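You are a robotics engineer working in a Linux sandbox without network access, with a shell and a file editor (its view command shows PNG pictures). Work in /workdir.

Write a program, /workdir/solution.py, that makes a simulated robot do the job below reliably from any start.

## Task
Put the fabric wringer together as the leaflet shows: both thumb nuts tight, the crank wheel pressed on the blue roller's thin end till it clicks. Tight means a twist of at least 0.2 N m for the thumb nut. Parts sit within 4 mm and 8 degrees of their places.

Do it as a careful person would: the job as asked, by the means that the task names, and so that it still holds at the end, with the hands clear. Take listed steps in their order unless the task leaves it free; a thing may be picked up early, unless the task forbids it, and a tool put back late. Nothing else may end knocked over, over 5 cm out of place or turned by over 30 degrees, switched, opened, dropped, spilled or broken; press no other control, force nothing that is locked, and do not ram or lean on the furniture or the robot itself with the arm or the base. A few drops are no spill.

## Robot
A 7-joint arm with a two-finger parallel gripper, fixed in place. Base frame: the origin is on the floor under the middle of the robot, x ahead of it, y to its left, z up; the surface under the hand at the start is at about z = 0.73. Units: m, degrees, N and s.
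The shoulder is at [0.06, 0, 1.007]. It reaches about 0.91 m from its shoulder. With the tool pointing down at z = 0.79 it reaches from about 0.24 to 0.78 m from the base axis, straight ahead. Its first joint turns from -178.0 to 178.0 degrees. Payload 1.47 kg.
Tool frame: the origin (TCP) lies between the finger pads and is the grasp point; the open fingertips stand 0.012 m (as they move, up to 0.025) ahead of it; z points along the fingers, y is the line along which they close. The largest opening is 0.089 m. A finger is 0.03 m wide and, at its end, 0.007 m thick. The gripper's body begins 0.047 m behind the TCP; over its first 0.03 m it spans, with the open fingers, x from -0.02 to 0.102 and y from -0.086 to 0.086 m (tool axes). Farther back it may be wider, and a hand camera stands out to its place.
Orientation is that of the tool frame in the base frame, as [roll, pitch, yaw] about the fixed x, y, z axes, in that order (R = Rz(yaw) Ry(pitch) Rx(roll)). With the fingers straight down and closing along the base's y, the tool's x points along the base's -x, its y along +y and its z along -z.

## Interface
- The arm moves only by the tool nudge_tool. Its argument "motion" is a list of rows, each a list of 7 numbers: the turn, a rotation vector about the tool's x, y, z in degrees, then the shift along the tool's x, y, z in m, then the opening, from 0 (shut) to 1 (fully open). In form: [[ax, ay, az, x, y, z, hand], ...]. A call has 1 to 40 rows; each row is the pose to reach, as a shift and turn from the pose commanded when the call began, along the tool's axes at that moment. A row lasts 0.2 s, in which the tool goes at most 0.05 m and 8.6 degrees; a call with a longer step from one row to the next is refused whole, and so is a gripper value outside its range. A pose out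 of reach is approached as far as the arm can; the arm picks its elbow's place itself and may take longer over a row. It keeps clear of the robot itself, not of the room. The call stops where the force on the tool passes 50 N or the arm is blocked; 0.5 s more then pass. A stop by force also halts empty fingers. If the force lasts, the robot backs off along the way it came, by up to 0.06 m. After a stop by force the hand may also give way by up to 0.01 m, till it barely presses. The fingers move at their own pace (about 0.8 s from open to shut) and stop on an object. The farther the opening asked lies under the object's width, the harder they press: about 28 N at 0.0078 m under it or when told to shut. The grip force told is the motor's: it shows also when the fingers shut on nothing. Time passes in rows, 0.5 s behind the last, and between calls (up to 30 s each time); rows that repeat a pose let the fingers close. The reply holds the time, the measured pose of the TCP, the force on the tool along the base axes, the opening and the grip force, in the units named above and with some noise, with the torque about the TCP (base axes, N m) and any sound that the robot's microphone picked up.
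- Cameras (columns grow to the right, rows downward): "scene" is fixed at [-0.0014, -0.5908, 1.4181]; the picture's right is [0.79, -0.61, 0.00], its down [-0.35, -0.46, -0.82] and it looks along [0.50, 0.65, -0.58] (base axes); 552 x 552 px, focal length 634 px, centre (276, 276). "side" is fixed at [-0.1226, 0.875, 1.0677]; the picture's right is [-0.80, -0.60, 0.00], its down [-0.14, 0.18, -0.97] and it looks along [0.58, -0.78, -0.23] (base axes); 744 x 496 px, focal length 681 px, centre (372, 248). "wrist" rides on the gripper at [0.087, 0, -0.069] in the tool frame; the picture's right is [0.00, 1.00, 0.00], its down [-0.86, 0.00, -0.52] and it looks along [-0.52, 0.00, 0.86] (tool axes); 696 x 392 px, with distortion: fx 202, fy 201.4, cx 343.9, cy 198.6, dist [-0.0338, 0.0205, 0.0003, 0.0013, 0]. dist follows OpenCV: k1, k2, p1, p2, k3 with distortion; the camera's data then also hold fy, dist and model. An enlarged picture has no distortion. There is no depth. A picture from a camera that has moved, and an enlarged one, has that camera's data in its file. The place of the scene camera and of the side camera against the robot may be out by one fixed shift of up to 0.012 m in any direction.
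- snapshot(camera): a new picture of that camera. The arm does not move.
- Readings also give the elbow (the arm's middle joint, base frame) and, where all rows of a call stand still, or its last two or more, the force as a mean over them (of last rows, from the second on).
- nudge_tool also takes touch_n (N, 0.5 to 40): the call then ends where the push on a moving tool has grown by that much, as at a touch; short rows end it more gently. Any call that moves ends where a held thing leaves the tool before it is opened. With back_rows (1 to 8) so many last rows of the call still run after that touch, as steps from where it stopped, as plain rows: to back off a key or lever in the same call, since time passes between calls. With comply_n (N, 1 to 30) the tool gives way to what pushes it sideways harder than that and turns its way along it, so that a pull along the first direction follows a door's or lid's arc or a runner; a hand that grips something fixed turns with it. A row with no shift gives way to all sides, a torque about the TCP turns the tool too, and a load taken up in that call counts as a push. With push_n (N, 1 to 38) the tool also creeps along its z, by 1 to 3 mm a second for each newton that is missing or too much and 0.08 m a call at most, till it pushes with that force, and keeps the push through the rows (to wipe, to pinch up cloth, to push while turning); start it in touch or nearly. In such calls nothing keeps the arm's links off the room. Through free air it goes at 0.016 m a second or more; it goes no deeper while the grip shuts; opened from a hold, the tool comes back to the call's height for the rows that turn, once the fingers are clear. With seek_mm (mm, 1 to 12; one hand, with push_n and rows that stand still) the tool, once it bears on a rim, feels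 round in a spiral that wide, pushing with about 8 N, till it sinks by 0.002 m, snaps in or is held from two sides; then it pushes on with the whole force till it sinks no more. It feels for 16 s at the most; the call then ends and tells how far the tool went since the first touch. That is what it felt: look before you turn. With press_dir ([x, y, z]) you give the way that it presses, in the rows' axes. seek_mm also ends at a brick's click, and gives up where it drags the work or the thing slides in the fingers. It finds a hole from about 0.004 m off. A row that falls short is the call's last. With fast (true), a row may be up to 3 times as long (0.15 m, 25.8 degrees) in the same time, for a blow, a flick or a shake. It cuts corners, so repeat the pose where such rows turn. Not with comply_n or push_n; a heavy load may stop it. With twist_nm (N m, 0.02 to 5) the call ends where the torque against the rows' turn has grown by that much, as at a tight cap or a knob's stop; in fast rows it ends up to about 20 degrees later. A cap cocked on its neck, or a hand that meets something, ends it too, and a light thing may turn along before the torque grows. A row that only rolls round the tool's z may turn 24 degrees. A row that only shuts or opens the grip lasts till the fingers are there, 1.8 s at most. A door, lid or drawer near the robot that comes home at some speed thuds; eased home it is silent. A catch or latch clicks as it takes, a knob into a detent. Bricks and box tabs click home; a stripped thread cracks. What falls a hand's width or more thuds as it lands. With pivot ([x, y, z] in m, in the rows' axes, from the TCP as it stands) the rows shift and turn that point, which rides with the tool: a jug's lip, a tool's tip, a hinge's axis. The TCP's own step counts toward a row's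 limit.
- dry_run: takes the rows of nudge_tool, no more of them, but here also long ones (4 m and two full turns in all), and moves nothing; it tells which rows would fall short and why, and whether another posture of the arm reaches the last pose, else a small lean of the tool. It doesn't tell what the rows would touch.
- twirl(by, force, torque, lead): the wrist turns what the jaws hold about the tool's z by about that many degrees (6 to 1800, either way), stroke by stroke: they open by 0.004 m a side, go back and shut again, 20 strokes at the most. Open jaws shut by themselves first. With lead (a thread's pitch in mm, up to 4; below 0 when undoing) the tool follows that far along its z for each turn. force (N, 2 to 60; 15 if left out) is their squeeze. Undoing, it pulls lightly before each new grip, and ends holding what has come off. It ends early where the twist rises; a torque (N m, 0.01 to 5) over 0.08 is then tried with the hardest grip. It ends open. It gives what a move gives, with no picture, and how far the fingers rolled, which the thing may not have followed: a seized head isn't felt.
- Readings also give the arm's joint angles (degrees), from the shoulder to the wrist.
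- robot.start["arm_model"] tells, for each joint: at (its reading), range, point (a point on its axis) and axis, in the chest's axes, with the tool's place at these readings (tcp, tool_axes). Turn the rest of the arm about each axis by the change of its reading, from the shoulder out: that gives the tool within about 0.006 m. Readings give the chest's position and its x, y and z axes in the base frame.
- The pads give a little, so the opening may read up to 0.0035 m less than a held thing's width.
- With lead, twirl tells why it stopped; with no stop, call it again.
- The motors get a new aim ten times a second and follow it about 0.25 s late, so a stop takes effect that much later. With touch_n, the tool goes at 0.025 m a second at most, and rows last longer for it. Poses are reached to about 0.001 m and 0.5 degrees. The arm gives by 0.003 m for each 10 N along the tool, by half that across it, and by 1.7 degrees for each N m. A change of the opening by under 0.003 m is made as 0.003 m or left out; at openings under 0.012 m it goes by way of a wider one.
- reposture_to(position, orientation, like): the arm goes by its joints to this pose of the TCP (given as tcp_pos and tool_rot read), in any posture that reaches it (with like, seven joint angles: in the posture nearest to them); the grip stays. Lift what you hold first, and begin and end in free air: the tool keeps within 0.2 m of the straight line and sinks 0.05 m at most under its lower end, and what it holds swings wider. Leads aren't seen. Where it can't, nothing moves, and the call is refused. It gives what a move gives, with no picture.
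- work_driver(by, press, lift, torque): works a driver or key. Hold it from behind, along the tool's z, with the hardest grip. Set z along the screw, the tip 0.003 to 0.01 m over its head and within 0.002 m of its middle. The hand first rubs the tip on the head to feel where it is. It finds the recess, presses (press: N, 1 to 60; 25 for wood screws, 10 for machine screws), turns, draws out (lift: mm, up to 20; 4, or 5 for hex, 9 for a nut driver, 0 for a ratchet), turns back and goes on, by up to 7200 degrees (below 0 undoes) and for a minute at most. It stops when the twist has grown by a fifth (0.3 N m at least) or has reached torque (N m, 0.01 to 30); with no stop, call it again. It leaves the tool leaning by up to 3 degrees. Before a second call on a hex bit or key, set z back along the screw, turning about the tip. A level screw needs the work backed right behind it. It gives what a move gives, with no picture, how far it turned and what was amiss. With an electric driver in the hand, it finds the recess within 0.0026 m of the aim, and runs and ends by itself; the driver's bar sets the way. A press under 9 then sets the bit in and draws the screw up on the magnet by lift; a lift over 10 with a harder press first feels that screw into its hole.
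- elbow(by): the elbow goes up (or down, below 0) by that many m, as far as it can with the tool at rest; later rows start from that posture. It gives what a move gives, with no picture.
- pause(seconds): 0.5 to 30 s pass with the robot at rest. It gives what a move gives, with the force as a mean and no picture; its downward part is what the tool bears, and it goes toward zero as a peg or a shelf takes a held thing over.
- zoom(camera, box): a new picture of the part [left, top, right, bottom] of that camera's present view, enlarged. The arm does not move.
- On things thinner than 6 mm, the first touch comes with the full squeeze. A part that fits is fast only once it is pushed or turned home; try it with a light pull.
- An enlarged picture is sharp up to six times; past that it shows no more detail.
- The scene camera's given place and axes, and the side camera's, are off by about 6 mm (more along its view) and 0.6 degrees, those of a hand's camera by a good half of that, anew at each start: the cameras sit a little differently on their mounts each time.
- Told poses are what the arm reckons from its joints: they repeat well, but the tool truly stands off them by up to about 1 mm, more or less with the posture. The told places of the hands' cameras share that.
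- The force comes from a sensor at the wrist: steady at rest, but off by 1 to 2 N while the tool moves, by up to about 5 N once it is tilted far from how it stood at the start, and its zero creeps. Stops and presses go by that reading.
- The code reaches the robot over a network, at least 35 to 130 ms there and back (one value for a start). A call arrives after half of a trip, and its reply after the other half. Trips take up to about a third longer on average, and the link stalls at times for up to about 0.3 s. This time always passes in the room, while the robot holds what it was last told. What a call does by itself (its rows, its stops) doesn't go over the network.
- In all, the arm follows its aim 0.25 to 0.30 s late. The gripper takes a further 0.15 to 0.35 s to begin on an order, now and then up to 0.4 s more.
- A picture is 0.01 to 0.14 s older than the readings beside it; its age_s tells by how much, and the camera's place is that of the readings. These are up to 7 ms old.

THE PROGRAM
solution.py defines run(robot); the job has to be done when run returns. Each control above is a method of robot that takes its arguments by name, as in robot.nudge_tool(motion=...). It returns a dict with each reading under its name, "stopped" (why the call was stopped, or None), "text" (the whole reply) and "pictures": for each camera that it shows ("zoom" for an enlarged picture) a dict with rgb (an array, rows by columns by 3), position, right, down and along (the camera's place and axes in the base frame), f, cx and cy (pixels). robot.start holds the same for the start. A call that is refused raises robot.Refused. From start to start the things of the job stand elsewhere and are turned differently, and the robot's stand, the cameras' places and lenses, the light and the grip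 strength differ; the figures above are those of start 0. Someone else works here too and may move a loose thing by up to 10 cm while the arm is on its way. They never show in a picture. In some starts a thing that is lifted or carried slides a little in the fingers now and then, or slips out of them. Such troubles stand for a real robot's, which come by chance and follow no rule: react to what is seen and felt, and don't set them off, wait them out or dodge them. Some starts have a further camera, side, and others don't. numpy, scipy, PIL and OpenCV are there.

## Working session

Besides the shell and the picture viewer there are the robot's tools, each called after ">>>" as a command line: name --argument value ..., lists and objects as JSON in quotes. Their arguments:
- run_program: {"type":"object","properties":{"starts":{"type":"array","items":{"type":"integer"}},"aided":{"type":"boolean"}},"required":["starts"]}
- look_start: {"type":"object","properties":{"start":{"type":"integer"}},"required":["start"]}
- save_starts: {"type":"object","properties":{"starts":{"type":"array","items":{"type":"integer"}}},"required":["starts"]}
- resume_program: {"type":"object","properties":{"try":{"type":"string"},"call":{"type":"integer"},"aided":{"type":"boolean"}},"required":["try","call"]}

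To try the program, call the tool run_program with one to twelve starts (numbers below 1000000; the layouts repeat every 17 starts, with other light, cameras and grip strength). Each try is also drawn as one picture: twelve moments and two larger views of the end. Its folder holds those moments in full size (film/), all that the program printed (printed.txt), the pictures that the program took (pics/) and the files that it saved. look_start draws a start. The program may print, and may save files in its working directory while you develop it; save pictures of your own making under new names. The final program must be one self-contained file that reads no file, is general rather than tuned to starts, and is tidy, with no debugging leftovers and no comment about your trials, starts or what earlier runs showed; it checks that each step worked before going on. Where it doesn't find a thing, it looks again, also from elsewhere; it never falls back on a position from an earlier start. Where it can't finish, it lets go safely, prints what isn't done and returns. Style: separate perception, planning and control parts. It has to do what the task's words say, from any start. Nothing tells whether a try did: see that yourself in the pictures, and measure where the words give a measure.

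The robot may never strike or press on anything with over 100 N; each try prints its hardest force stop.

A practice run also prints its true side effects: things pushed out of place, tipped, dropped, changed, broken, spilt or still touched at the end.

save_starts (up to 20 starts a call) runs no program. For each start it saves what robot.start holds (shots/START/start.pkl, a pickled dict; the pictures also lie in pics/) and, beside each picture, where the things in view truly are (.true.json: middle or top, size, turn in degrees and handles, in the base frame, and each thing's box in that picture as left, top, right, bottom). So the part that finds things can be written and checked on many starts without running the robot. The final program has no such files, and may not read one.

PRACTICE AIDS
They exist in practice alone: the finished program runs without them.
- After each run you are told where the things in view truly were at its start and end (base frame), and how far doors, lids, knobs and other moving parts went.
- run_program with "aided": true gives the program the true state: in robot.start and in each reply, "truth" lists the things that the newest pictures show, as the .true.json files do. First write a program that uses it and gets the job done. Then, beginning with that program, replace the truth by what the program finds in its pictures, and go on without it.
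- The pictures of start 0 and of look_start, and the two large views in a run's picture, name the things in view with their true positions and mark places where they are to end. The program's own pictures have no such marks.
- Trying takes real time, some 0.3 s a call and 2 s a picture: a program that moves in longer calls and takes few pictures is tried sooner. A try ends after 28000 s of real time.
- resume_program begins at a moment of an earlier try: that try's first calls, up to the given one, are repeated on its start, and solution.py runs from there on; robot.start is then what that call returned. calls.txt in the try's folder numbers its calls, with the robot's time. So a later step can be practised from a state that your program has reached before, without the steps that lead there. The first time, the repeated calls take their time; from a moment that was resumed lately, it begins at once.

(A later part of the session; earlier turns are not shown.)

```bash
cd /workdir; export OMP_NUM_THREADS=1; python dev/p1.py 7 12 | cut -c1-330; grep -E "^(7|12) " /tmp/p3_?.txt | cut -d: -f2- | cut -c1-330; rm -rf runs/038*/pics runs/039*/pics runs/04[01]*/pics
```

```text
7 54s pan0.7 bea1.8 bea1.7(t15>15) rol0.4 rol0.5 blo0.7d2 blo1.3d2 spr0.3 spr<shift 0.8 t0>0><shift 6.4 t58>32>0.3 bar0.3 nut0.5 nut0.6 rod1.3(t0>35)d0 rod2.9(t0>35)d0 whe1.0(t45>52)
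12 57s pan0.6 bea1.6(t15>15) bea1.5(t15>15) rol0.7 rol0.4 blo1.0d2 blo0.8d2 spr0.7 spr0.6 bar0.2 nut0.4 nut0.3 rod1.2(t0>40)d0 rod1.4(t0>40)d0 whe<shift 0.4 t0>0><shift 0.4 t0>0><shift 0.4 t0>0><shift 0.4 t0>0> NONE
7 52s pan0.7 bea1.8 bea1.7(t15>15) rol0.4 rol0.5 blo0.7d2 blo1.3d2 spr0.3 spr<shift 0.8 t0>0><shift 6.4 t58>32>0.3 bar0.3 nut0.5 nut0.6 rod1.3(t0>35)d0 rod2.9(t0>35)d0 whe1.0(t45>52)
12 60s pan0.6 bea1.6(t15>15) bea1.5(t15>15) rol0.7 rol0.4 blo1.0d2 blo0.8d2 spr0.7 spr0.6 bar0.2 nut0.4 nut0.3 rod1.2(t0>40)d0 rod1.4(t0>40)d0 whe<shift 0.4 t0>0><shift 0.4 t0>0><shift 0.4 t0>0><shift 0.4 t0>0> NONE
```

>>> run_program --starts '[85,86,89,90,91,94,95,96,98,100]' --aided true

```text
start 85: the program ran to its end; ended at 1310 s after 606 calls; force stops 0; side effects: none; picture: runs/042_start85/film.png
truly, at the start (base frame, m): wringer frame middle [0.499, 0.102, 0.819], turned -90.0 degrees; drip pan middle [0.438, -0.228, 0.747], turned -90.0 degrees; blue drive roller middle [0.489, 0.397, 0.764], turned 180.0 degrees; white roller middle [0.561, 0.407, 0.764], turned 180.0 degrees; top bar middle [0.389, 0.407, 0.745], turned -90.0 degrees; brass bearing middle [0.404, 0.214, 0.748], turned -45.0 degrees; pressure block middle [0.28, 0.197, 0.752], turned 60.0 degrees; red spring middle [0.292, 0.11, 0.749], turned -168.0 degrees; guide rod middle [0.523, -0.198, 0.757], turned 0.0 degrees; brass bearing middle [0.297, 0.074, 0.748], turned -68.0 degrees; pressure block middle [0.393, 0.116, 0.752], turned -91.0 degrees; red spring middle [0.482, -0.05, 0.749], turned -165.0 degrees; guide rod middle [0.571, -0.198, 0.757], turned 0.0 degrees; thumb nut middle [0.408, -0.019, 0.746], turned -84.0 degrees; thumb nut middle [0.343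, -0.172, 0.746], turned -90.0 degrees; crank wheel middle [0.295, -0.039, 0.767], turned -177.0 degrees
truly, at the end (base frame, m): wringer frame middle [0.498, 0.102, 0.819], turned -90.0 degrees; drip pan middle [0.499, 0.101, 0.76], turned 90.0 degrees; blue drive roller middle [0.498, 0.094, 0.791], turned -180.0 degrees; white roller middle [0.499, 0.102, 0.827], turned -180.0 degrees; top bar middle [0.498, 0.103, 0.879], turned -90.0 degrees; brass bearing middle [0.498, -0.002, 0.775], turned -90.0 degrees; pressure block middle [0.499, -0.002, 0.847], turned -90.0 degrees; red spring middle [0.499, -0.002, 0.862], turned 165.0 degrees; guide rod middle [0.453, 0.102, 0.809], turned 0.0 degrees; brass bearing middle [0.498, 0.208, 0.775], turned -90.0 degrees; pressure block middle [0.499, 0.208, 0.847], turned 90.0 degrees; red spring middle [0.499, 0.208, 0.862], turned -51.0 degrees; guide rod middle [0.545, 0.102, 0.809], turned -180.0 degrees; thumb nut middle [0.481, 0.207, 0.892], turned 67.0 degrees; thumb nut middle [0.516, -0.003, 0.892], turned -91.0 degrees; crank wheel middle [0.498, -0.046, 0.791], turned 0.0 degrees
top bar: the part left the fingers
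top bar: the fingers met something on the way down
top bar: it isn't where it was seen
The wringer is assembled.
real 1755 cpu 225

start 86: the program ran to its end; ended at 1108 s after 517 calls; force stops 0; side effects: none; picture: runs/042_start86/film.png
truly, at the start (base frame, m): wringer frame middle [0.437, 0.465, 0.819], turned -45.0 degrees; drip pan middle [0.628, 0.189, 0.747], turned -45.0 degrees; blue drive roller middle [0.221, 0.667, 0.764], turned -135.0 degrees; white roller middle [0.265, 0.725, 0.764], turned -135.0 degrees; top bar middle [0.144, 0.603, 0.745], turned -45.0 degrees; brass bearing middle [0.351, 0.33, 0.748], turned -163.0 degrees; pressure block middle [0.261, 0.483, 0.752], turned -38.0 degrees; red spring middle [0.342, 0.419, 0.749], turned 141.0 degrees; guide rod middle [0.667, 0.271, 0.757], turned 45.0 degrees; brass bearing middle [0.264, 0.346, 0.748], turned 5.0 degrees; pressure block middle [0.45, 0.301, 0.752], turned -148.0 degrees; red spring middle [0.391, 0.375, 0.749], turned 88.0 degrees; guide rod middle [0.701, 0.305, 0.757], turned 45.0 degrees; thumb nut middle [0.343, 0.252, 0.746], turned -48.0 degrees; thumb nut middle [0.421, 0.247, 0.746], turned 165.0 degrees; crank wheel middle [0.585, 0.091, 0.767], turned -45.0 degrees
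truly, at the end (base frame, m): wringer frame middle [0.437, 0.465, 0.819], turned -45.0 degrees; drip pan middle [0.437, 0.465, 0.76], turned 135.0 degrees; blue drive roller middle [0.443, 0.458, 0.791], turned -135.0 degrees; white roller middle [0.438, 0.465, 0.827], turned -135.0 degrees; top bar middle [0.436, 0.465, 0.879], turned -45.0 degrees; brass bearing middle [0.511, 0.391, 0.775], turned 134.0 degrees; pressure block middle [0.511, 0.39, 0.847], turned -45.0 degrees; red spring middle [0.363, 0.538, 0.862], turned 61.0 degrees; guide rod middle [0.47, 0.497, 0.809], turned 45.0 degrees; brass bearing middle [0.363, 0.539, 0.775], turned -45.0 degrees; pressure block middle [0.363, 0.539, 0.847], turned 135.0 degrees; red spring middle [0.512, 0.39, 0.862], turned 30.0 degrees; guide rod middle [0.405, 0.433, 0.809], turned 45.0 degrees; thumb nut middle [0.35, 0.527, 0.892], turned -39.0 degrees; thumb nut middle [0.524, 0.403, 0.892], turned 154.0 degrees; crank wheel middle [0.542, 0.36, 0.791], turned -135.0 degrees
spring: it has slid in the fingers
The wringer is assembled.
real 1493 cpu 184

start 89: the program ran to its end; ended at 1179 s after 545 calls; force stops 0; side effects: none; picture: runs/042_start89/film.png
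truly, at the start (base frame, m): wringer frame middle [0.485, 0.43, 0.819], turned -46.0 degrees; drip pan middle [0.67, 0.151, 0.747], turned -46.0 degrees; blue drive roller middle [0.273, 0.636, 0.764], turned -136.0 degrees; white roller middle [0.318, 0.693, 0.764], turned -136.0 degrees; top bar middle [0.194, 0.574, 0.745], turned -46.0 degrees; brass bearing middle [0.409, 0.375, 0.748], turned -96.0 degrees; pressure block middle [0.413, 0.183, 0.752], turned 32.0 degrees; red spring middle [0.271, 0.358, 0.749], turned 29.0 degrees; guide rod middle [0.711, 0.232, 0.757], turned 44.0 degrees; brass bearing middle [0.262, 0.426, 0.748], turned 163.0 degrees; pressure block middle [0.421, 0.323, 0.752], turned -38.0 degrees; red spring middle [0.375, 0.256, 0.749], turned 40.0 degrees; guide rod middle [0.745, 0.265, 0.757], turned 44.0 degrees; thumb nut middle [0.449, 0.211, 0.746], turned 82.0 degrees; thumb nut middle [0.464, 0.28, 0.746], turned -124.0 degrees; crank wheel middle [0.626, 0.053, 0.767], turned -46.0 degrees
truly, at the end (base frame, m): wringer frame middle [0.485, 0.43, 0.819], turned -46.0 degrees; drip pan middle [0.486, 0.43, 0.76], turned 134.0 degrees; blue drive roller middle [0.49, 0.424, 0.791], turned -136.0 degrees; white roller middle [0.485, 0.432, 0.827], turned -136.0 degrees; top bar middle [0.484, 0.431, 0.879], turned -46.0 degrees; brass bearing middle [0.411, 0.506, 0.775], turned 134.0 degrees; pressure block middle [0.411, 0.506, 0.847], turned 134.0 degrees; red spring middle [0.411, 0.506, 0.862], turned 25.0 degrees; guide rod middle [0.517, 0.462, 0.809], turned 44.0 degrees; brass bearing middle [0.557, 0.355, 0.775], turned 134.0 degrees; pressure block middle [0.557, 0.355, 0.847], turned -46.0 degrees; red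 spring middle [0.556, 0.355, 0.862], turned 47.0 degrees; guide rod middle [0.452, 0.398, 0.809], turned 44.0 degrees; thumb nut middle [0.57, 0.367, 0.892], turned 75.0 degrees; thumb nut middle [0.399, 0.494, 0.892], turned -87.0 degrees; crank wheel middle [0.587, 0.324, 0.791], turned 44.0 degrees
bearing: it has slid in the fingers
bearing: the part left the fingers
spring: the fingers didn't close on the part
spring: it isn't where it was seen
The wringer is assembled.
real 1687 cpu 188

start 90: the program ran to its end; ended at 1112 s after 515 calls; force stops 0; side effects: none; picture: runs/042_start90/film.png
truly, at the start (base frame, m): wringer frame middle [0.488, -0.03, 0.819], turned -90.0 degrees; drip pan middle [0.428, -0.36, 0.747], turned -90.0 degrees; blue drive roller middle [0.478, 0.265, 0.764], turned -180.0 degrees; white roller middle [0.55, 0.275, 0.764], turned -180.0 degrees; top bar middle [0.378, 0.275, 0.745], turned -90.0 degrees; brass bearing middle [0.278, 0.068, 0.748], turned 123.0 degrees; pressure block middle [0.273, -0.161, 0.752], turned -105.0 degrees; red spring middle [0.281, 0.0, 0.749], turned 75.0 degrees; guide rod middle [0.513, -0.33, 0.757], turned 0.0 degrees; brass bearing middle [0.336, 0.041, 0.748], turned 101.0 degrees; pressure block middle [0.383, 0.062, 0.752], turned 172.0 degrees; red spring middle [0.366, 0.105, 0.749], turned 17.0 degrees; guide rod middle [0.561, -0.33, 0.757], turned 0.0 degrees; thumb nut middle [0.267, -0.081, 0.746], turned -122.0 degrees; thumb nut middle [0.373, -0.132, 0.746], turned 55.0 degrees; crank wheel middle [0.328, -0.4, 0.767], turned -90.0 degrees
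truly, at the end (base frame, m): wringer frame middle [0.488, -0.03, 0.819], turned -90.0 degrees; drip pan middle [0.488, -0.03, 0.76], turned -90.0 degrees; blue drive roller middle [0.487, -0.038, 0.791], turned 180.0 degrees; white roller middle [0.489, -0.03, 0.827], turned 0.0 degrees; top bar middle [0.488, -0.03, 0.879], turned 90.0 degrees; brass bearing middle [0.488, 0.076, 0.775], turned 90.0 degrees; pressure block middle [0.488, -0.134, 0.847], turned -90.0 degrees; red spring middle [0.489, 0.076, 0.862], turned 75.0 degrees; guide rod middle [0.534, -0.03, 0.809], turned 180.0 degrees; brass bearing middle [0.489, -0.134, 0.775], turned 90.0 degrees; pressure block middle [0.488, 0.076, 0.847], turned -90.0 degrees; red spring middle [0.487, -0.134, 0.862], turned -5.0 degrees; guide rod middle [0.442, -0.031, 0.809], turned 0.0 degrees; thumb nut middle [0.471, 0.075, 0.892], turned -99.0 degrees; thumb nut middle [0.506, -0.135, 0.892], turned 39.0 degrees; crank wheel middle [0.487, -0.178, 0.791], turned 0.0 degrees
The wringer is assembled.
real 1603 cpu 165

start 91: the program ran to its end; ended at 1058 s after 483 calls; force stops 0; side effects: none; picture: runs/042_start91/film.png
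truly, at the start (base frame, m): wringer frame middle [0.543, -0.153, 0.819], turned -89.0 degrees; drip pan middle [0.486, -0.484, 0.747], turned -89.0 degrees; blue drive roller middle [0.53, 0.142, 0.764], turned -179.0 degrees; white roller middle [0.602, 0.152, 0.764], turned -179.0 degrees; top bar middle [0.43, 0.151, 0.745], turned -89.0 degrees; brass bearing middle [0.427, -0.189, 0.748], turned 89.0 degrees; pressure block middle [0.439, -0.125, 0.752], turned 39.0 degrees; red spring middle [0.393, -0.067, 0.749], turned -129.0 degrees; guide rod middle [0.571, -0.453, 0.757], turned 1.0 degrees; brass bearing middle [0.332, -0.007, 0.748], turned -7.0 degrees; pressure block middle [0.427, -0.288, 0.752], turned 140.0 degrees; red spring middle [0.352, -0.283, 0.749], turned 28.0 degrees; guide rod middle [0.619, -0.453, 0.757], turned 1.0 degrees; thumb nut middle [0.323, -0.205, 0.746], turned 52.0 degrees; thumb nut middle [0.416, -0.239, 0.746], turned 6.0 degrees; crank wheel middle [0.387, -0.525, 0.767], turned -89.0 degrees
truly, at the end (base frame, m): wringer frame middle [0.543, -0.153, 0.819], turned -89.0 degrees; drip pan middle [0.543, -0.153, 0.76], turned -90.0 degrees; blue drive roller middle [0.543, -0.162, 0.791], turned -179.0 degrees; white roller middle [0.544, -0.152, 0.827], turned 1.0 degrees; top bar middle [0.543, -0.154, 0.879], turned 90.0 degrees; brass bearing middle [0.541, -0.048, 0.775], turned 91.0 degrees; pressure block middle [0.544, -0.258, 0.847], turned 90.0 degrees; red spring middle [0.543, -0.048, 0.862], turned -118.0 degrees; guide rod middle [0.588, -0.152, 0.809], turned -179.0 degrees; brass bearing middle [0.543, -0.258, 0.775], turned -90.0 degrees; pressure block middle [0.543, -0.048, 0.847], turned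 -89.0 degrees; red spring middle [0.543, -0.258, 0.862], turned 75.0 degrees; guide rod middle [0.497, -0.154, 0.809], turned 1.0 degrees; thumb nut middle [0.525, -0.048, 0.892], turned 73.0 degrees; thumb nut middle [0.561, -0.258, 0.892], turned -10.0 degrees; crank wheel middle [0.544, -0.301, 0.791], turned -179.0 degrees
The wringer is assembled.
real 1384 cpu 154

start 94: the program ran to its end; ended at 1195 s after 519 calls; force stops 0; side effects: none; picture: runs/042_start94/film.png
truly, at the start (base frame, m): wringer frame middle [0.421, 0.355, 0.819], turned -44.0 degrees; drip pan middle [0.615, 0.082, 0.747], turned -44.0 degrees; blue drive roller middle [0.202, 0.553, 0.764], turned -134.0 degrees; white roller middle [0.245, 0.612, 0.764], turned -134.0 degrees; top bar middle [0.125, 0.489, 0.745], turned -44.0 degrees; brass bearing middle [0.425, 0.19, 0.748], turned 28.0 degrees; pressure block middle [0.486, 0.204, 0.752], turned -31.0 degrees; red spring middle [0.309, 0.314, 0.749], turned 108.0 degrees; guide rod middle [0.653, 0.163, 0.757], turned 46.0 degrees; brass bearing middle [0.265, 0.232, 0.748], turned -44.0 degrees; pressure block middle [0.292, 0.168, 0.752], turned 25.0 degrees; red spring middle [0.324, 0.141, 0.749], turned -152.0 degrees; guide rod middle [0.687, 0.198, 0.757], turned 46.0 degrees; thumb nut middle [0.464, 0.096, 0.746], turned -44.0 degrees; thumb nut middle [0.509, 0.053, 0.746], turned -44.0 degrees; crank wheel middle [0.574, -0.018, 0.767], turned -44.0 degrees
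truly, at the end (base frame, m): wringer frame middle [0.42, 0.354, 0.819], turned -44.0 degrees; drip pan middle [0.419, 0.354, 0.76], turned -44.0 degrees; blue drive roller middle [0.425, 0.348, 0.791], turned -133.0 degrees; white roller middle [0.421, 0.354, 0.827], turned 46.0 degrees; top bar middle [0.42, 0.355, 0.879], turned 136.0 degrees; brass bearing middle [0.495, 0.281, 0.775], turned -44.0 degrees; pressure block middle [0.343, 0.427, 0.847], turned 136.0 degrees; red spring middle [0.342, 0.427, 0.862], turned 30.0 degrees; guide rod middle [0.451, 0.388, 0.809], turned -134.0 degrees; brass bearing middle [0.343, 0.427, 0.775], turned -44.0 degrees; pressure block middle [0.495, 0.281, 0.847], turned -44.0 degrees; red spring middle [0.495, 0.282, 0.862], turned -140.0 degrees; guide rod middle [0.388, 0.321, 0.809], turned 46.0 degrees; thumb nut middle [0.508, 0.295, 0.892], turned -33.0 degrees; thumb nut middle [0.331, 0.414, 0.892], turned -48.0 degrees; crank wheel middle [0.527, 0.252, 0.791], turned 46.0 degrees
The wringer is assembled.
real 1694 cpu 187

start 95: the program ran to its end; ended at 1118 s after 510 calls; force stops 0; side effects: none; picture: runs/042_start95/film.png
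truly, at the start (base frame, m): wringer frame middle [0.477, 0.431, 0.819], turned -45.0 degrees; drip pan middle [0.666, 0.155, 0.747], turned -45.0 degrees; blue drive roller middle [0.262, 0.634, 0.764], turned -135.0 degrees; white roller middle [0.306, 0.692, 0.764], turned -135.0 degrees; top bar middle [0.184, 0.571, 0.745], turned -45.0 degrees; brass bearing middle [0.345, 0.434, 0.748], turned -169.0 degrees; pressure block middle [0.307, 0.472, 0.752], turned 139.0 degrees; red spring middle [0.415, 0.336, 0.749], turned 64.0 degrees; guide rod middle [0.706, 0.236, 0.757], turned 45.0 degrees; brass bearing middle [0.435, 0.162, 0.748], turned -165.0 degrees; pressure block middle [0.349, 0.267, 0.752], turned -176.0 degrees; red spring middle [0.305, 0.326, 0.749], turned -7.0 degrees; guide rod middle [0.74, 0.269, 0.757], turned 45.0 degrees; thumb nut middle [0.377, 0.374, 0.746], turned 179.0 degrees; thumb nut middle [0.559, 0.128, 0.746], turned -45.0 degrees; crank wheel middle [0.623, 0.056, 0.767], turned -45.0 degrees
truly, at the end (base frame, m): wringer frame middle [0.477, 0.431, 0.819], turned -45.0 degrees; drip pan middle [0.477, 0.431, 0.76], turned 135.0 degrees; blue drive roller middle [0.483, 0.425, 0.791], turned -135.0 degrees; white roller middle [0.478, 0.432, 0.827], turned -135.0 degrees; top bar middle [0.477, 0.432, 0.879], turned -45.0 degrees; brass bearing middle [0.403, 0.506, 0.775], turned -45.0 degrees; pressure block middle [0.403, 0.506, 0.847], turned 135.0 degrees; red spring middle [0.403, 0.506, 0.862], turned 22.0 degrees; guide rod middle [0.509, 0.464, 0.809], turned -135.0 degrees; brass bearing middle [0.55, 0.357, 0.775], turned 135.0 degrees; pressure block middle [0.55, 0.357, 0.847], turned 135.0 degrees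; red spring middle [0.55, 0.357, 0.862], turned -8.0 degrees; guide rod middle [0.443, 0.4, 0.809], turned 45.0 degrees; thumb nut middle [0.391, 0.494, 0.892], turned 87.0 degrees; thumb nut middle [0.563, 0.369, 0.892], turned -39.0 degrees; crank wheel middle [0.581, 0.325, 0.791], turned -135.0 degrees
bearing: the part left the fingers
bearing: the part left the fingers
The wringer is assembled.
real 1616 cpu 177

start 96: the program ran to its end; ended at 1236 s after 546 calls; force stops 0; side effects: none; picture: runs/042_start96/film.png
truly, at the start (base frame, m): wringer frame middle [0.638, 0.02, 0.819], turned -90.0 degrees; drip pan middle [0.578, -0.31, 0.747], turned -90.0 degrees; blue drive roller middle [0.628, 0.315, 0.764], turned -180.0 degrees; white roller middle [0.7, 0.325, 0.764], turned -180.0 degrees; top bar middle [0.528, 0.325, 0.745], turned -90.0 degrees; brass bearing middle [0.44, 0.068, 0.748], turned 88.0 degrees; pressure block middle [0.608, -0.131, 0.752], turned -12.0 degrees; red spring middle [0.436, -0.01, 0.749], turned -144.0 degrees; guide rod middle [0.663, -0.28, 0.757], turned 0.0 degrees; brass bearing middle [0.537, 0.134, 0.748], turned -62.0 degrees; pressure block middle [0.433, 0.108, 0.752], turned -115.0 degrees; red spring middle [0.571, -0.131, 0.749], turned -43.0 degrees; guide rod middle [0.711, -0.28, 0.757], turned 0.0 degrees; thumb nut middle [0.49, 0.043, 0.746], turned -26.0 degrees; thumb nut middle [0.417, -0.133, 0.746], turned 32.0 degrees; crank wheel middle [0.478, -0.35, 0.767], turned -90.0 degrees
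truly, at the end (base frame, m): wringer frame middle [0.638, 0.02, 0.819], turned -90.0 degrees; drip pan middle [0.637, 0.02, 0.76], turned 90.0 degrees; blue drive roller middle [0.639, 0.012, 0.791], turned -180.0 degrees; white roller middle [0.638, 0.021, 0.827], turned -180.0 degrees; top bar middle [0.638, 0.021, 0.879], turned -90.0 degrees; brass bearing middle [0.638, -0.084, 0.775], turned -90.0 degrees; pressure block middle [0.639, 0.125, 0.847], turned 90.0 degrees; red spring middle [0.638, -0.084, 0.862], turned -133.0 degrees; guide rod middle [0.683, 0.021, 0.809], turned 180.0 degrees; brass bearing middle [0.637, 0.126, 0.775], turned -90.0 degrees; pressure block middle [0.639, -0.085, 0.847], turned -90.0 degrees; red spring middle [0.639, 0.125, 0.862], turned 74.0 degrees; guide rod middle [0.592, 0.02, 0.809], turned 0.0 degrees; thumb nut middle [0.656, -0.085, 0.892], turned -96.0 degrees; thumb nut middle [0.62, 0.125, 0.892], turned 31.0 degrees; crank wheel middle [0.639, -0.128, 0.791], turned 0.0 degrees
bearing: the fingers didn't close on the part
bearing: it isn't where it was seen
The wringer is assembled.
real 1729 cpu 191

start 98: the program ran to its end; ended at 1169 s after 543 calls; force stops 0; side effects: none; picture: runs/042_start98/film.png
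truly, at the start (base frame, m): wringer frame middle [0.438, 0.408, 0.819], turned -46.0 degrees; drip pan middle [0.626, 0.13, 0.747], turned -46.0 degrees; blue drive roller middle [0.225, 0.612, 0.764], turned -136.0 degrees; white roller middle [0.269, 0.669, 0.764], turned -136.0 degrees; top bar middle [0.146, 0.549, 0.745], turned -46.0 degrees; brass bearing middle [0.489, 0.233, 0.748], turned 63.0 degrees; pressure block middle [0.253, 0.378, 0.752], turned 126.0 degrees; red spring middle [0.302, 0.23, 0.749], turned 148.0 degrees; guide rod middle [0.666, 0.211, 0.757], turned 44.0 degrees; brass bearing middle [0.261, 0.295, 0.748], turned 93.0 degrees; pressure block middle [0.324, 0.344, 0.752], turned -77.0 degrees; red spring middle [0.422, 0.255, 0.749], turned -41.0 degrees; guide rod middle [0.7, 0.245, 0.757], turned 44.0 degrees; thumb nut middle [0.398, 0.322, 0.746], turned 37.0 degrees; thumb nut middle [0.35, 0.183, 0.746], turned 83.0 degrees; crank wheel middle [0.583, 0.032, 0.767], turned -46.0 degrees
truly, at the end (base frame, m): wringer frame middle [0.438, 0.408, 0.819], turned -46.0 degrees; drip pan middle [0.438, 0.408, 0.76], turned 135.0 degrees; blue drive roller middle [0.445, 0.402, 0.791], turned -136.0 degrees; white roller middle [0.439, 0.409, 0.827], turned -136.0 degrees; top bar middle [0.438, 0.408, 0.879], turned -46.0 degrees; brass bearing middle [0.365, 0.484, 0.775], turned 134.0 degrees; pressure block middle [0.512, 0.333, 0.847], turned 134.0 degrees; red spring middle [0.366, 0.483, 0.862], turned 148.0 degrees; guide rod middle [0.47, 0.44, 0.809], turned 44.0 degrees; brass bearing middle [0.512, 0.333, 0.775], turned 134.0 degrees; pressure block middle [0.365, 0.483, 0.847], turned -46.0 degrees; red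 spring middle [0.512, 0.333, 0.862], turned 0.0 degrees; guide rod middle [0.405, 0.377, 0.809], turned 44.0 degrees; thumb nut middle [0.524, 0.345, 0.892], turned 177.0 degrees; thumb nut middle [0.352, 0.471, 0.892], turned 82.0 degrees; crank wheel middle [0.542, 0.302, 0.791], turned 44.0 degrees
bearing: the part left the fingers
The wringer is assembled.
real 1670 cpu 185

start 100: the program ran to its end; ended at 1357 s after 649 calls; force stops 0; side effects: none; picture: runs/042_start100/film.png
truly, at the start (base frame, m): wringer frame middle [0.402, 0.501, 0.819], turned -45.0 degrees; drip pan middle [0.593, 0.225, 0.747], turned -45.0 degrees; blue drive roller middle [0.186, 0.702, 0.764], turned -135.0 degrees; white roller middle [0.23, 0.76, 0.764], turned -135.0 degrees; top bar middle [0.108, 0.639, 0.745], turned -45.0 degrees; brass bearing middle [0.269, 0.356, 0.748], turned 133.0 degrees; pressure block middle [0.296, 0.32, 0.752], turned 166.0 degrees; red spring middle [0.126, 0.461, 0.749], turned -169.0 degrees; guide rod middle [0.632, 0.306, 0.757], turned 45.0 degrees; brass bearing middle [0.36, 0.26, 0.748], turned -53.0 degrees; pressure block middle [0.269, 0.487, 0.752], turned 128.0 degrees; red spring middle [0.419, 0.319, 0.749], turned 9.0 degrees; guide rod middle [0.665, 0.34, 0.757], turned 45.0 degrees; thumb nut middle [0.313, 0.454, 0.746], turned -58.0 degrees; thumb nut middle [0.486, 0.197, 0.746], turned -45.0 degrees; crank wheel middle [0.55, 0.126, 0.767], turned -45.0 degrees
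truly, at the end (base frame, m): wringer frame middle [0.401, 0.501, 0.819], turned -45.0 degrees; drip pan middle [0.401, 0.501, 0.76], turned 136.0 degrees; blue drive roller middle [0.407, 0.495, 0.791], turned -135.0 degrees; white roller middle [0.402, 0.501, 0.827], turned -135.0 degrees; top bar middle [0.401, 0.502, 0.879], turned 135.0 degrees; brass bearing middle [0.327, 0.576, 0.775], turned -45.0 degrees; pressure block middle [0.476, 0.427, 0.847], turned 135.0 degrees; red spring middle [0.328, 0.575, 0.862], turned 150.0 degrees; guide rod middle [0.434, 0.532, 0.809], turned 45.0 degrees; brass bearing middle [0.476, 0.426, 0.775], turned -45.0 degrees; pressure block middle [0.328, 0.575, 0.847], turned 135.0 degrees; red spring middle [0.476, 0.427, 0.862], turned 30.0 degrees; guide rod middle [0.369, 0.469, 0.809], turned 45.0 degrees; thumb nut middle [0.315, 0.563, 0.892], turned 154.0 degrees; thumb nut middle [0.488, 0.439, 0.892], turned -47.0 degrees; crank wheel middle [0.506, 0.396, 0.791], turned 45.0 degrees
pressure block: the part left the fingers
pressure block: it isn't in its place
pressure block: the part left the fingers
top bar: it doesn't lie in the fingers as it should
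crank wheel: it doesn't click
crank wheel: it doesn't click
The wringer is assembled.
real 1895 cpu 228
```

```bash
cd /workdir; ls; ls runs | tail -15; grep -A60 "STEP crank" runs/042_start100/log.txt | cut -c1-220 | head -120
```

```text
dev
pics
runs
shots
solution.py
src
start0
039_start80
039_start82
039_start84
040_start84
041_start71
042_start100
042_start85
042_start86
042_start89
042_start90
042_start91
042_start94
042_start95
042_start96
042_start98
563 1199s STEP crank wheel 1
569 1209s   locate ('crank wheel', 0.78)
569 1209s  confirm crank wheel pic119 [-1.3  2.1 -0.3][ 0.9  1.2 -0. ] up 1.0 z 0.0 true[ 0.2 -1.1 12.3] tilt0
569 1209s  pick crank wheel cost 1.2 tilt 45 45 drop 0 open 72 [ 0. 43. -5. 82. 33. 89. 35.]
573 1220s   feel False from [ 0.2 -1.7  0.1] at [ 376.2 -164.9   32.5] off [ 0.5 -2.  -0. ] F [-0.1  0.   0.2] T [0. 1. 0.] w 0.0713
575 1222s   load pic120 0.92 [ 0.   0.2 -0.4][ 0.1  0.4 -1.1] true[ 1.  -0.3 -0.2] tilt0 hold 0.93
580 1231s   load pic121 0.18 [ 0.  -0.1  0. ][ 0. -0. -0.] true[ 2.8 -0.6  3.4] tilt88 
580 1231s   frame pic121 0.63 0.43 [ 1.5 -1.5  0.8][ 0.  0. -0.]
582 1234s   load pic122 0.31 [ 0.   0.1 -0. ][-0. -0.  0.] true[ 0.6 -1.4  2.3] tilt88 
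582 1234s   frame pic122 0.82 0.39 [0.6 0.4 0.3][ 0.  0. -0.]
585 1239s   feel True from [ 0.9 -1.3 -0.8] at [170.8  -0.5  59.4] off [10.2 -1.2 -1.2] F [ 0.5 -0.5  0.1] T [0. 5. 5.] w 0.0552
586 1247s   ! nudge_tool stopped in row 4: it sank and bears again, or is held from two sides; the commanded pose is now the measured one
586 1247s   push 7 0.004  in row 4: it sank and bears again, or is held from two sides; the commanded pose is now the measured one at [160.8  -2.8  61.7] F [ 3.5 -4.   0.2] T [-2. -1. -1.] turn [ 0.5 -0.3  0.4] w 0.0552
586 1247s   ease True 9.0 [ 8.4 -2.5  1.6]
587 1248s   feel True from [ 1.6 -0.   0. ] at [160.7  -2.7  61.7] off [25.9  0.1  0. ] F [-2.9  4.2 -0.2] T [2. 0. 2.] w 0.0552
588 1250s   feel True from [1.5 0.1 0. ] at [160.6  -2.9  61.7] off [25.7 -0.1  0. ] F [-0.4 -0.3 -0.2] T [0. 0. 0.] w 0.0552
589 1251s   feel True from [ 1.4 -0.1  0. ] at [160.6  -3.   61.7] off [25.6 -0.2  0. ] F [-0.1 -0.2  0.1] T [-1.  1.  3.] w 0.0552
590 1252s   feel True from [ 1.4 -0.2  0. ] at [160.5  -2.9  61.7] off [25.5 -0.1  0. ] F [ 0.2  0.1 -0.1] T [0. 0. 1.] w 0.0552
591 1253s   feel True from [ 1.3 -0.1  0. ] at [160.5  -2.8  61.7] off [25.4  0.   0. ] F [-0.3 -0.3  0. ] T [0. 1. 1.] w 0.0552
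592 1255s SETBACK it doesn't click ['fit', 'put_in', 'press_home']
593 1256s STEP crank wheel 2
596 1260s   load pic123 0.27 [ 0.   0.2 -0. ][ 0. -0.  0.] true[ 0.6 -1.1  2.1] tilt92 
596 1260s   frame pic123 0.75 0.28 [-0.3 -0.8  1. ][ 0.  0. -0.]
598 1262s   load pic124 0.35 [0.  0.1 0. ][0. 0. 0.] true[ 0.7 -1.   1.7] tilt92 
598 1262s   frame pic124 0.64 0.24 [-0.   0.4 -0.3][0. 0. 0.]
601 1267s   feel True from [0.7 0.4 0. ] at [170.9  -3.8  58.6] off [10.2  0.3 -0.2] F [ 0.4 -0.5  0.4] T [1. 0. 0.] w 0.0552
602 1275s   ! nudge_tool stopped in row 4: it sank and bears again, or is held from two sides; the commanded pose is now the measured one
602 1275s   push 7 0.004  in row 4: it sank and bears again, or is held from two sides; the commanded pose is now the measured one at [160.5  -5.7  59.7] F [ 3.  -4.2 -0.6] T [-7. -1.  6.] turn [-0.8 -1.1  0.3] w 0.0552
602 1275s   ease True 9.0 [ 8.2 -1.6  0. ]
603 1276s   feel True from [1.5 0.  0. ] at [160.5  -5.7  59.7] off [25.7  0.   0. ] F [-2.9  4.2 -0.1] T [ 2. -1. -2.] w 0.0552
604 1278s   feel True from [1.5 0.  0. ] at [160.3  -5.8  59.6] off [25.6 -0.1 -0.1] F [-0.1  0.1  0.2] T [-1.  0.  1.] w 0.0552
605 1279s   feel True from [ 1.4 -0.1 -0.1] at [160.1  -5.9  59.6] off [25.2 -0.2 -0.1] F [ 0.1 -0.3  0. ] T [3. 2. 2.] w 0.0552
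606 1280s   feel True from [ 1.2 -0.2 -0.1] at [160.1  -5.7  59.5] off [25.  -0.1 -0.2] F [ 0.2  0.4 -0.1] T [-1. -3. -3.] w 0.0552
607 1281s   feel True from [ 1.2 -0.1 -0.2] at [160.   -5.8  59.5] off [24.9 -0.1 -0.2] F [-0.2  0.   0.1] T [ 0. -1. -1.] w 0.0552
608 1283s SETBACK it doesn't click ['fit', 'put_in', 'press_home']
609 1284s STEP crank wheel 3
609 1284s  set_down [549.8 127.1 739.3]
613 1292s   load pic125 0.4 [-0.  0. -0.][-0. -0.  0.] true[ 0.9 -0.5  2.4] tilt7 
615 1296s   feel False from [ 1.  -0.5  0. ] at [ 375.4 -161.8   43.3] off [ 0.9 -0.5 -0.8] F [ 0.1 -0.1 -0.2] T [4. 1. 0.] w 0.0552
616 1298s   feel True from [ 0.9 -0.5 -0.8] at [ 375.3 -161.6   35.5] off [ 0.8 -0.3  9.4] F [-0.2  0.   0.8] T [-2.  0.  1.] w 0.0552
625 1310s   locate ('crank wheel', 0.75)
625 1310s  confirm crank wheel pic127 [ 0.9  3.9 -0. ][0. 0. 0.] up 1.0 z 0.0 true[ 0.7  0.7 12.3] tilt0
625 1310s  pick crank wheel cost 1.5 tilt 35 55 drop 0 open 72 [ 21.  44.   8.  76. -23.  92. -27.]
629 1321s   feel False from [ 1.1 -0.2 -0.2] at [ 364.4 -159.3   32.9] off [ 0.4 -0.3 -0.5] F [ 0.2 -0.5 -0. ] T [ 5.  2. -3.] w 0.0719
631 1323s   load pic128 0.74 [-1.  -0.3  0. ][ 0.   0.2 -0.1] true[ 2.   0.2 -0.3] tilt0 hold 0.87
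635 1330s   load pic129 0.58 [-0.1 -0.1 -0.1][-0.  0. -0.] true[2.1 0.2 0.1] tilt90 
635 1330s   frame pic129 0.74 0.49 [0.1 0.1 0.3][ 0.  0. -0.]
637 1332s   load pic130 0.88 [-1.4  0.1  4.7][-0.   3.9  0. ] true[ 3.8 -0.2 -5.5] tilt90 
637 1332s   frame pic130 0.67 0.39 [-0.2  0.4 -0.1][0. 0. 0.]
640 1337s   feel True from [0.8 0.3 0.3] at [168.9  -0.   64.1] off [ 5.8 -0.4  0.2] F [ 0.4 -0.6  0.2] T [0. 0. 0.] w 0.0552
641 1344s   ! nudge_tool stopped in row 4: it sank and bears again, or is held from two sides; the commanded pose is now the measured one heard: snap
641 1344s   push 7 0.004  in row 4: it sank and bears again, or is held from two sides; the commanded pose is now the measured one at [151.6   0.2  58.6] F [ 2.9 -3.2  0.2] T [-4. -2.  3.] turn [-0.5 -0.1 -0.6] w 0.0552
641 1344s   ease True 9.0 [-3.2  0.5 -5.2]
647 1353s   frame pic131 0.76 0.39 [-0.6  0.6  2.1][0. 0. 0.]
647 1353s  fitted crank wheel 0.81 None pic131:0.81/0.44 true[ 7.9 -9.2 -1.3] tilt90
```

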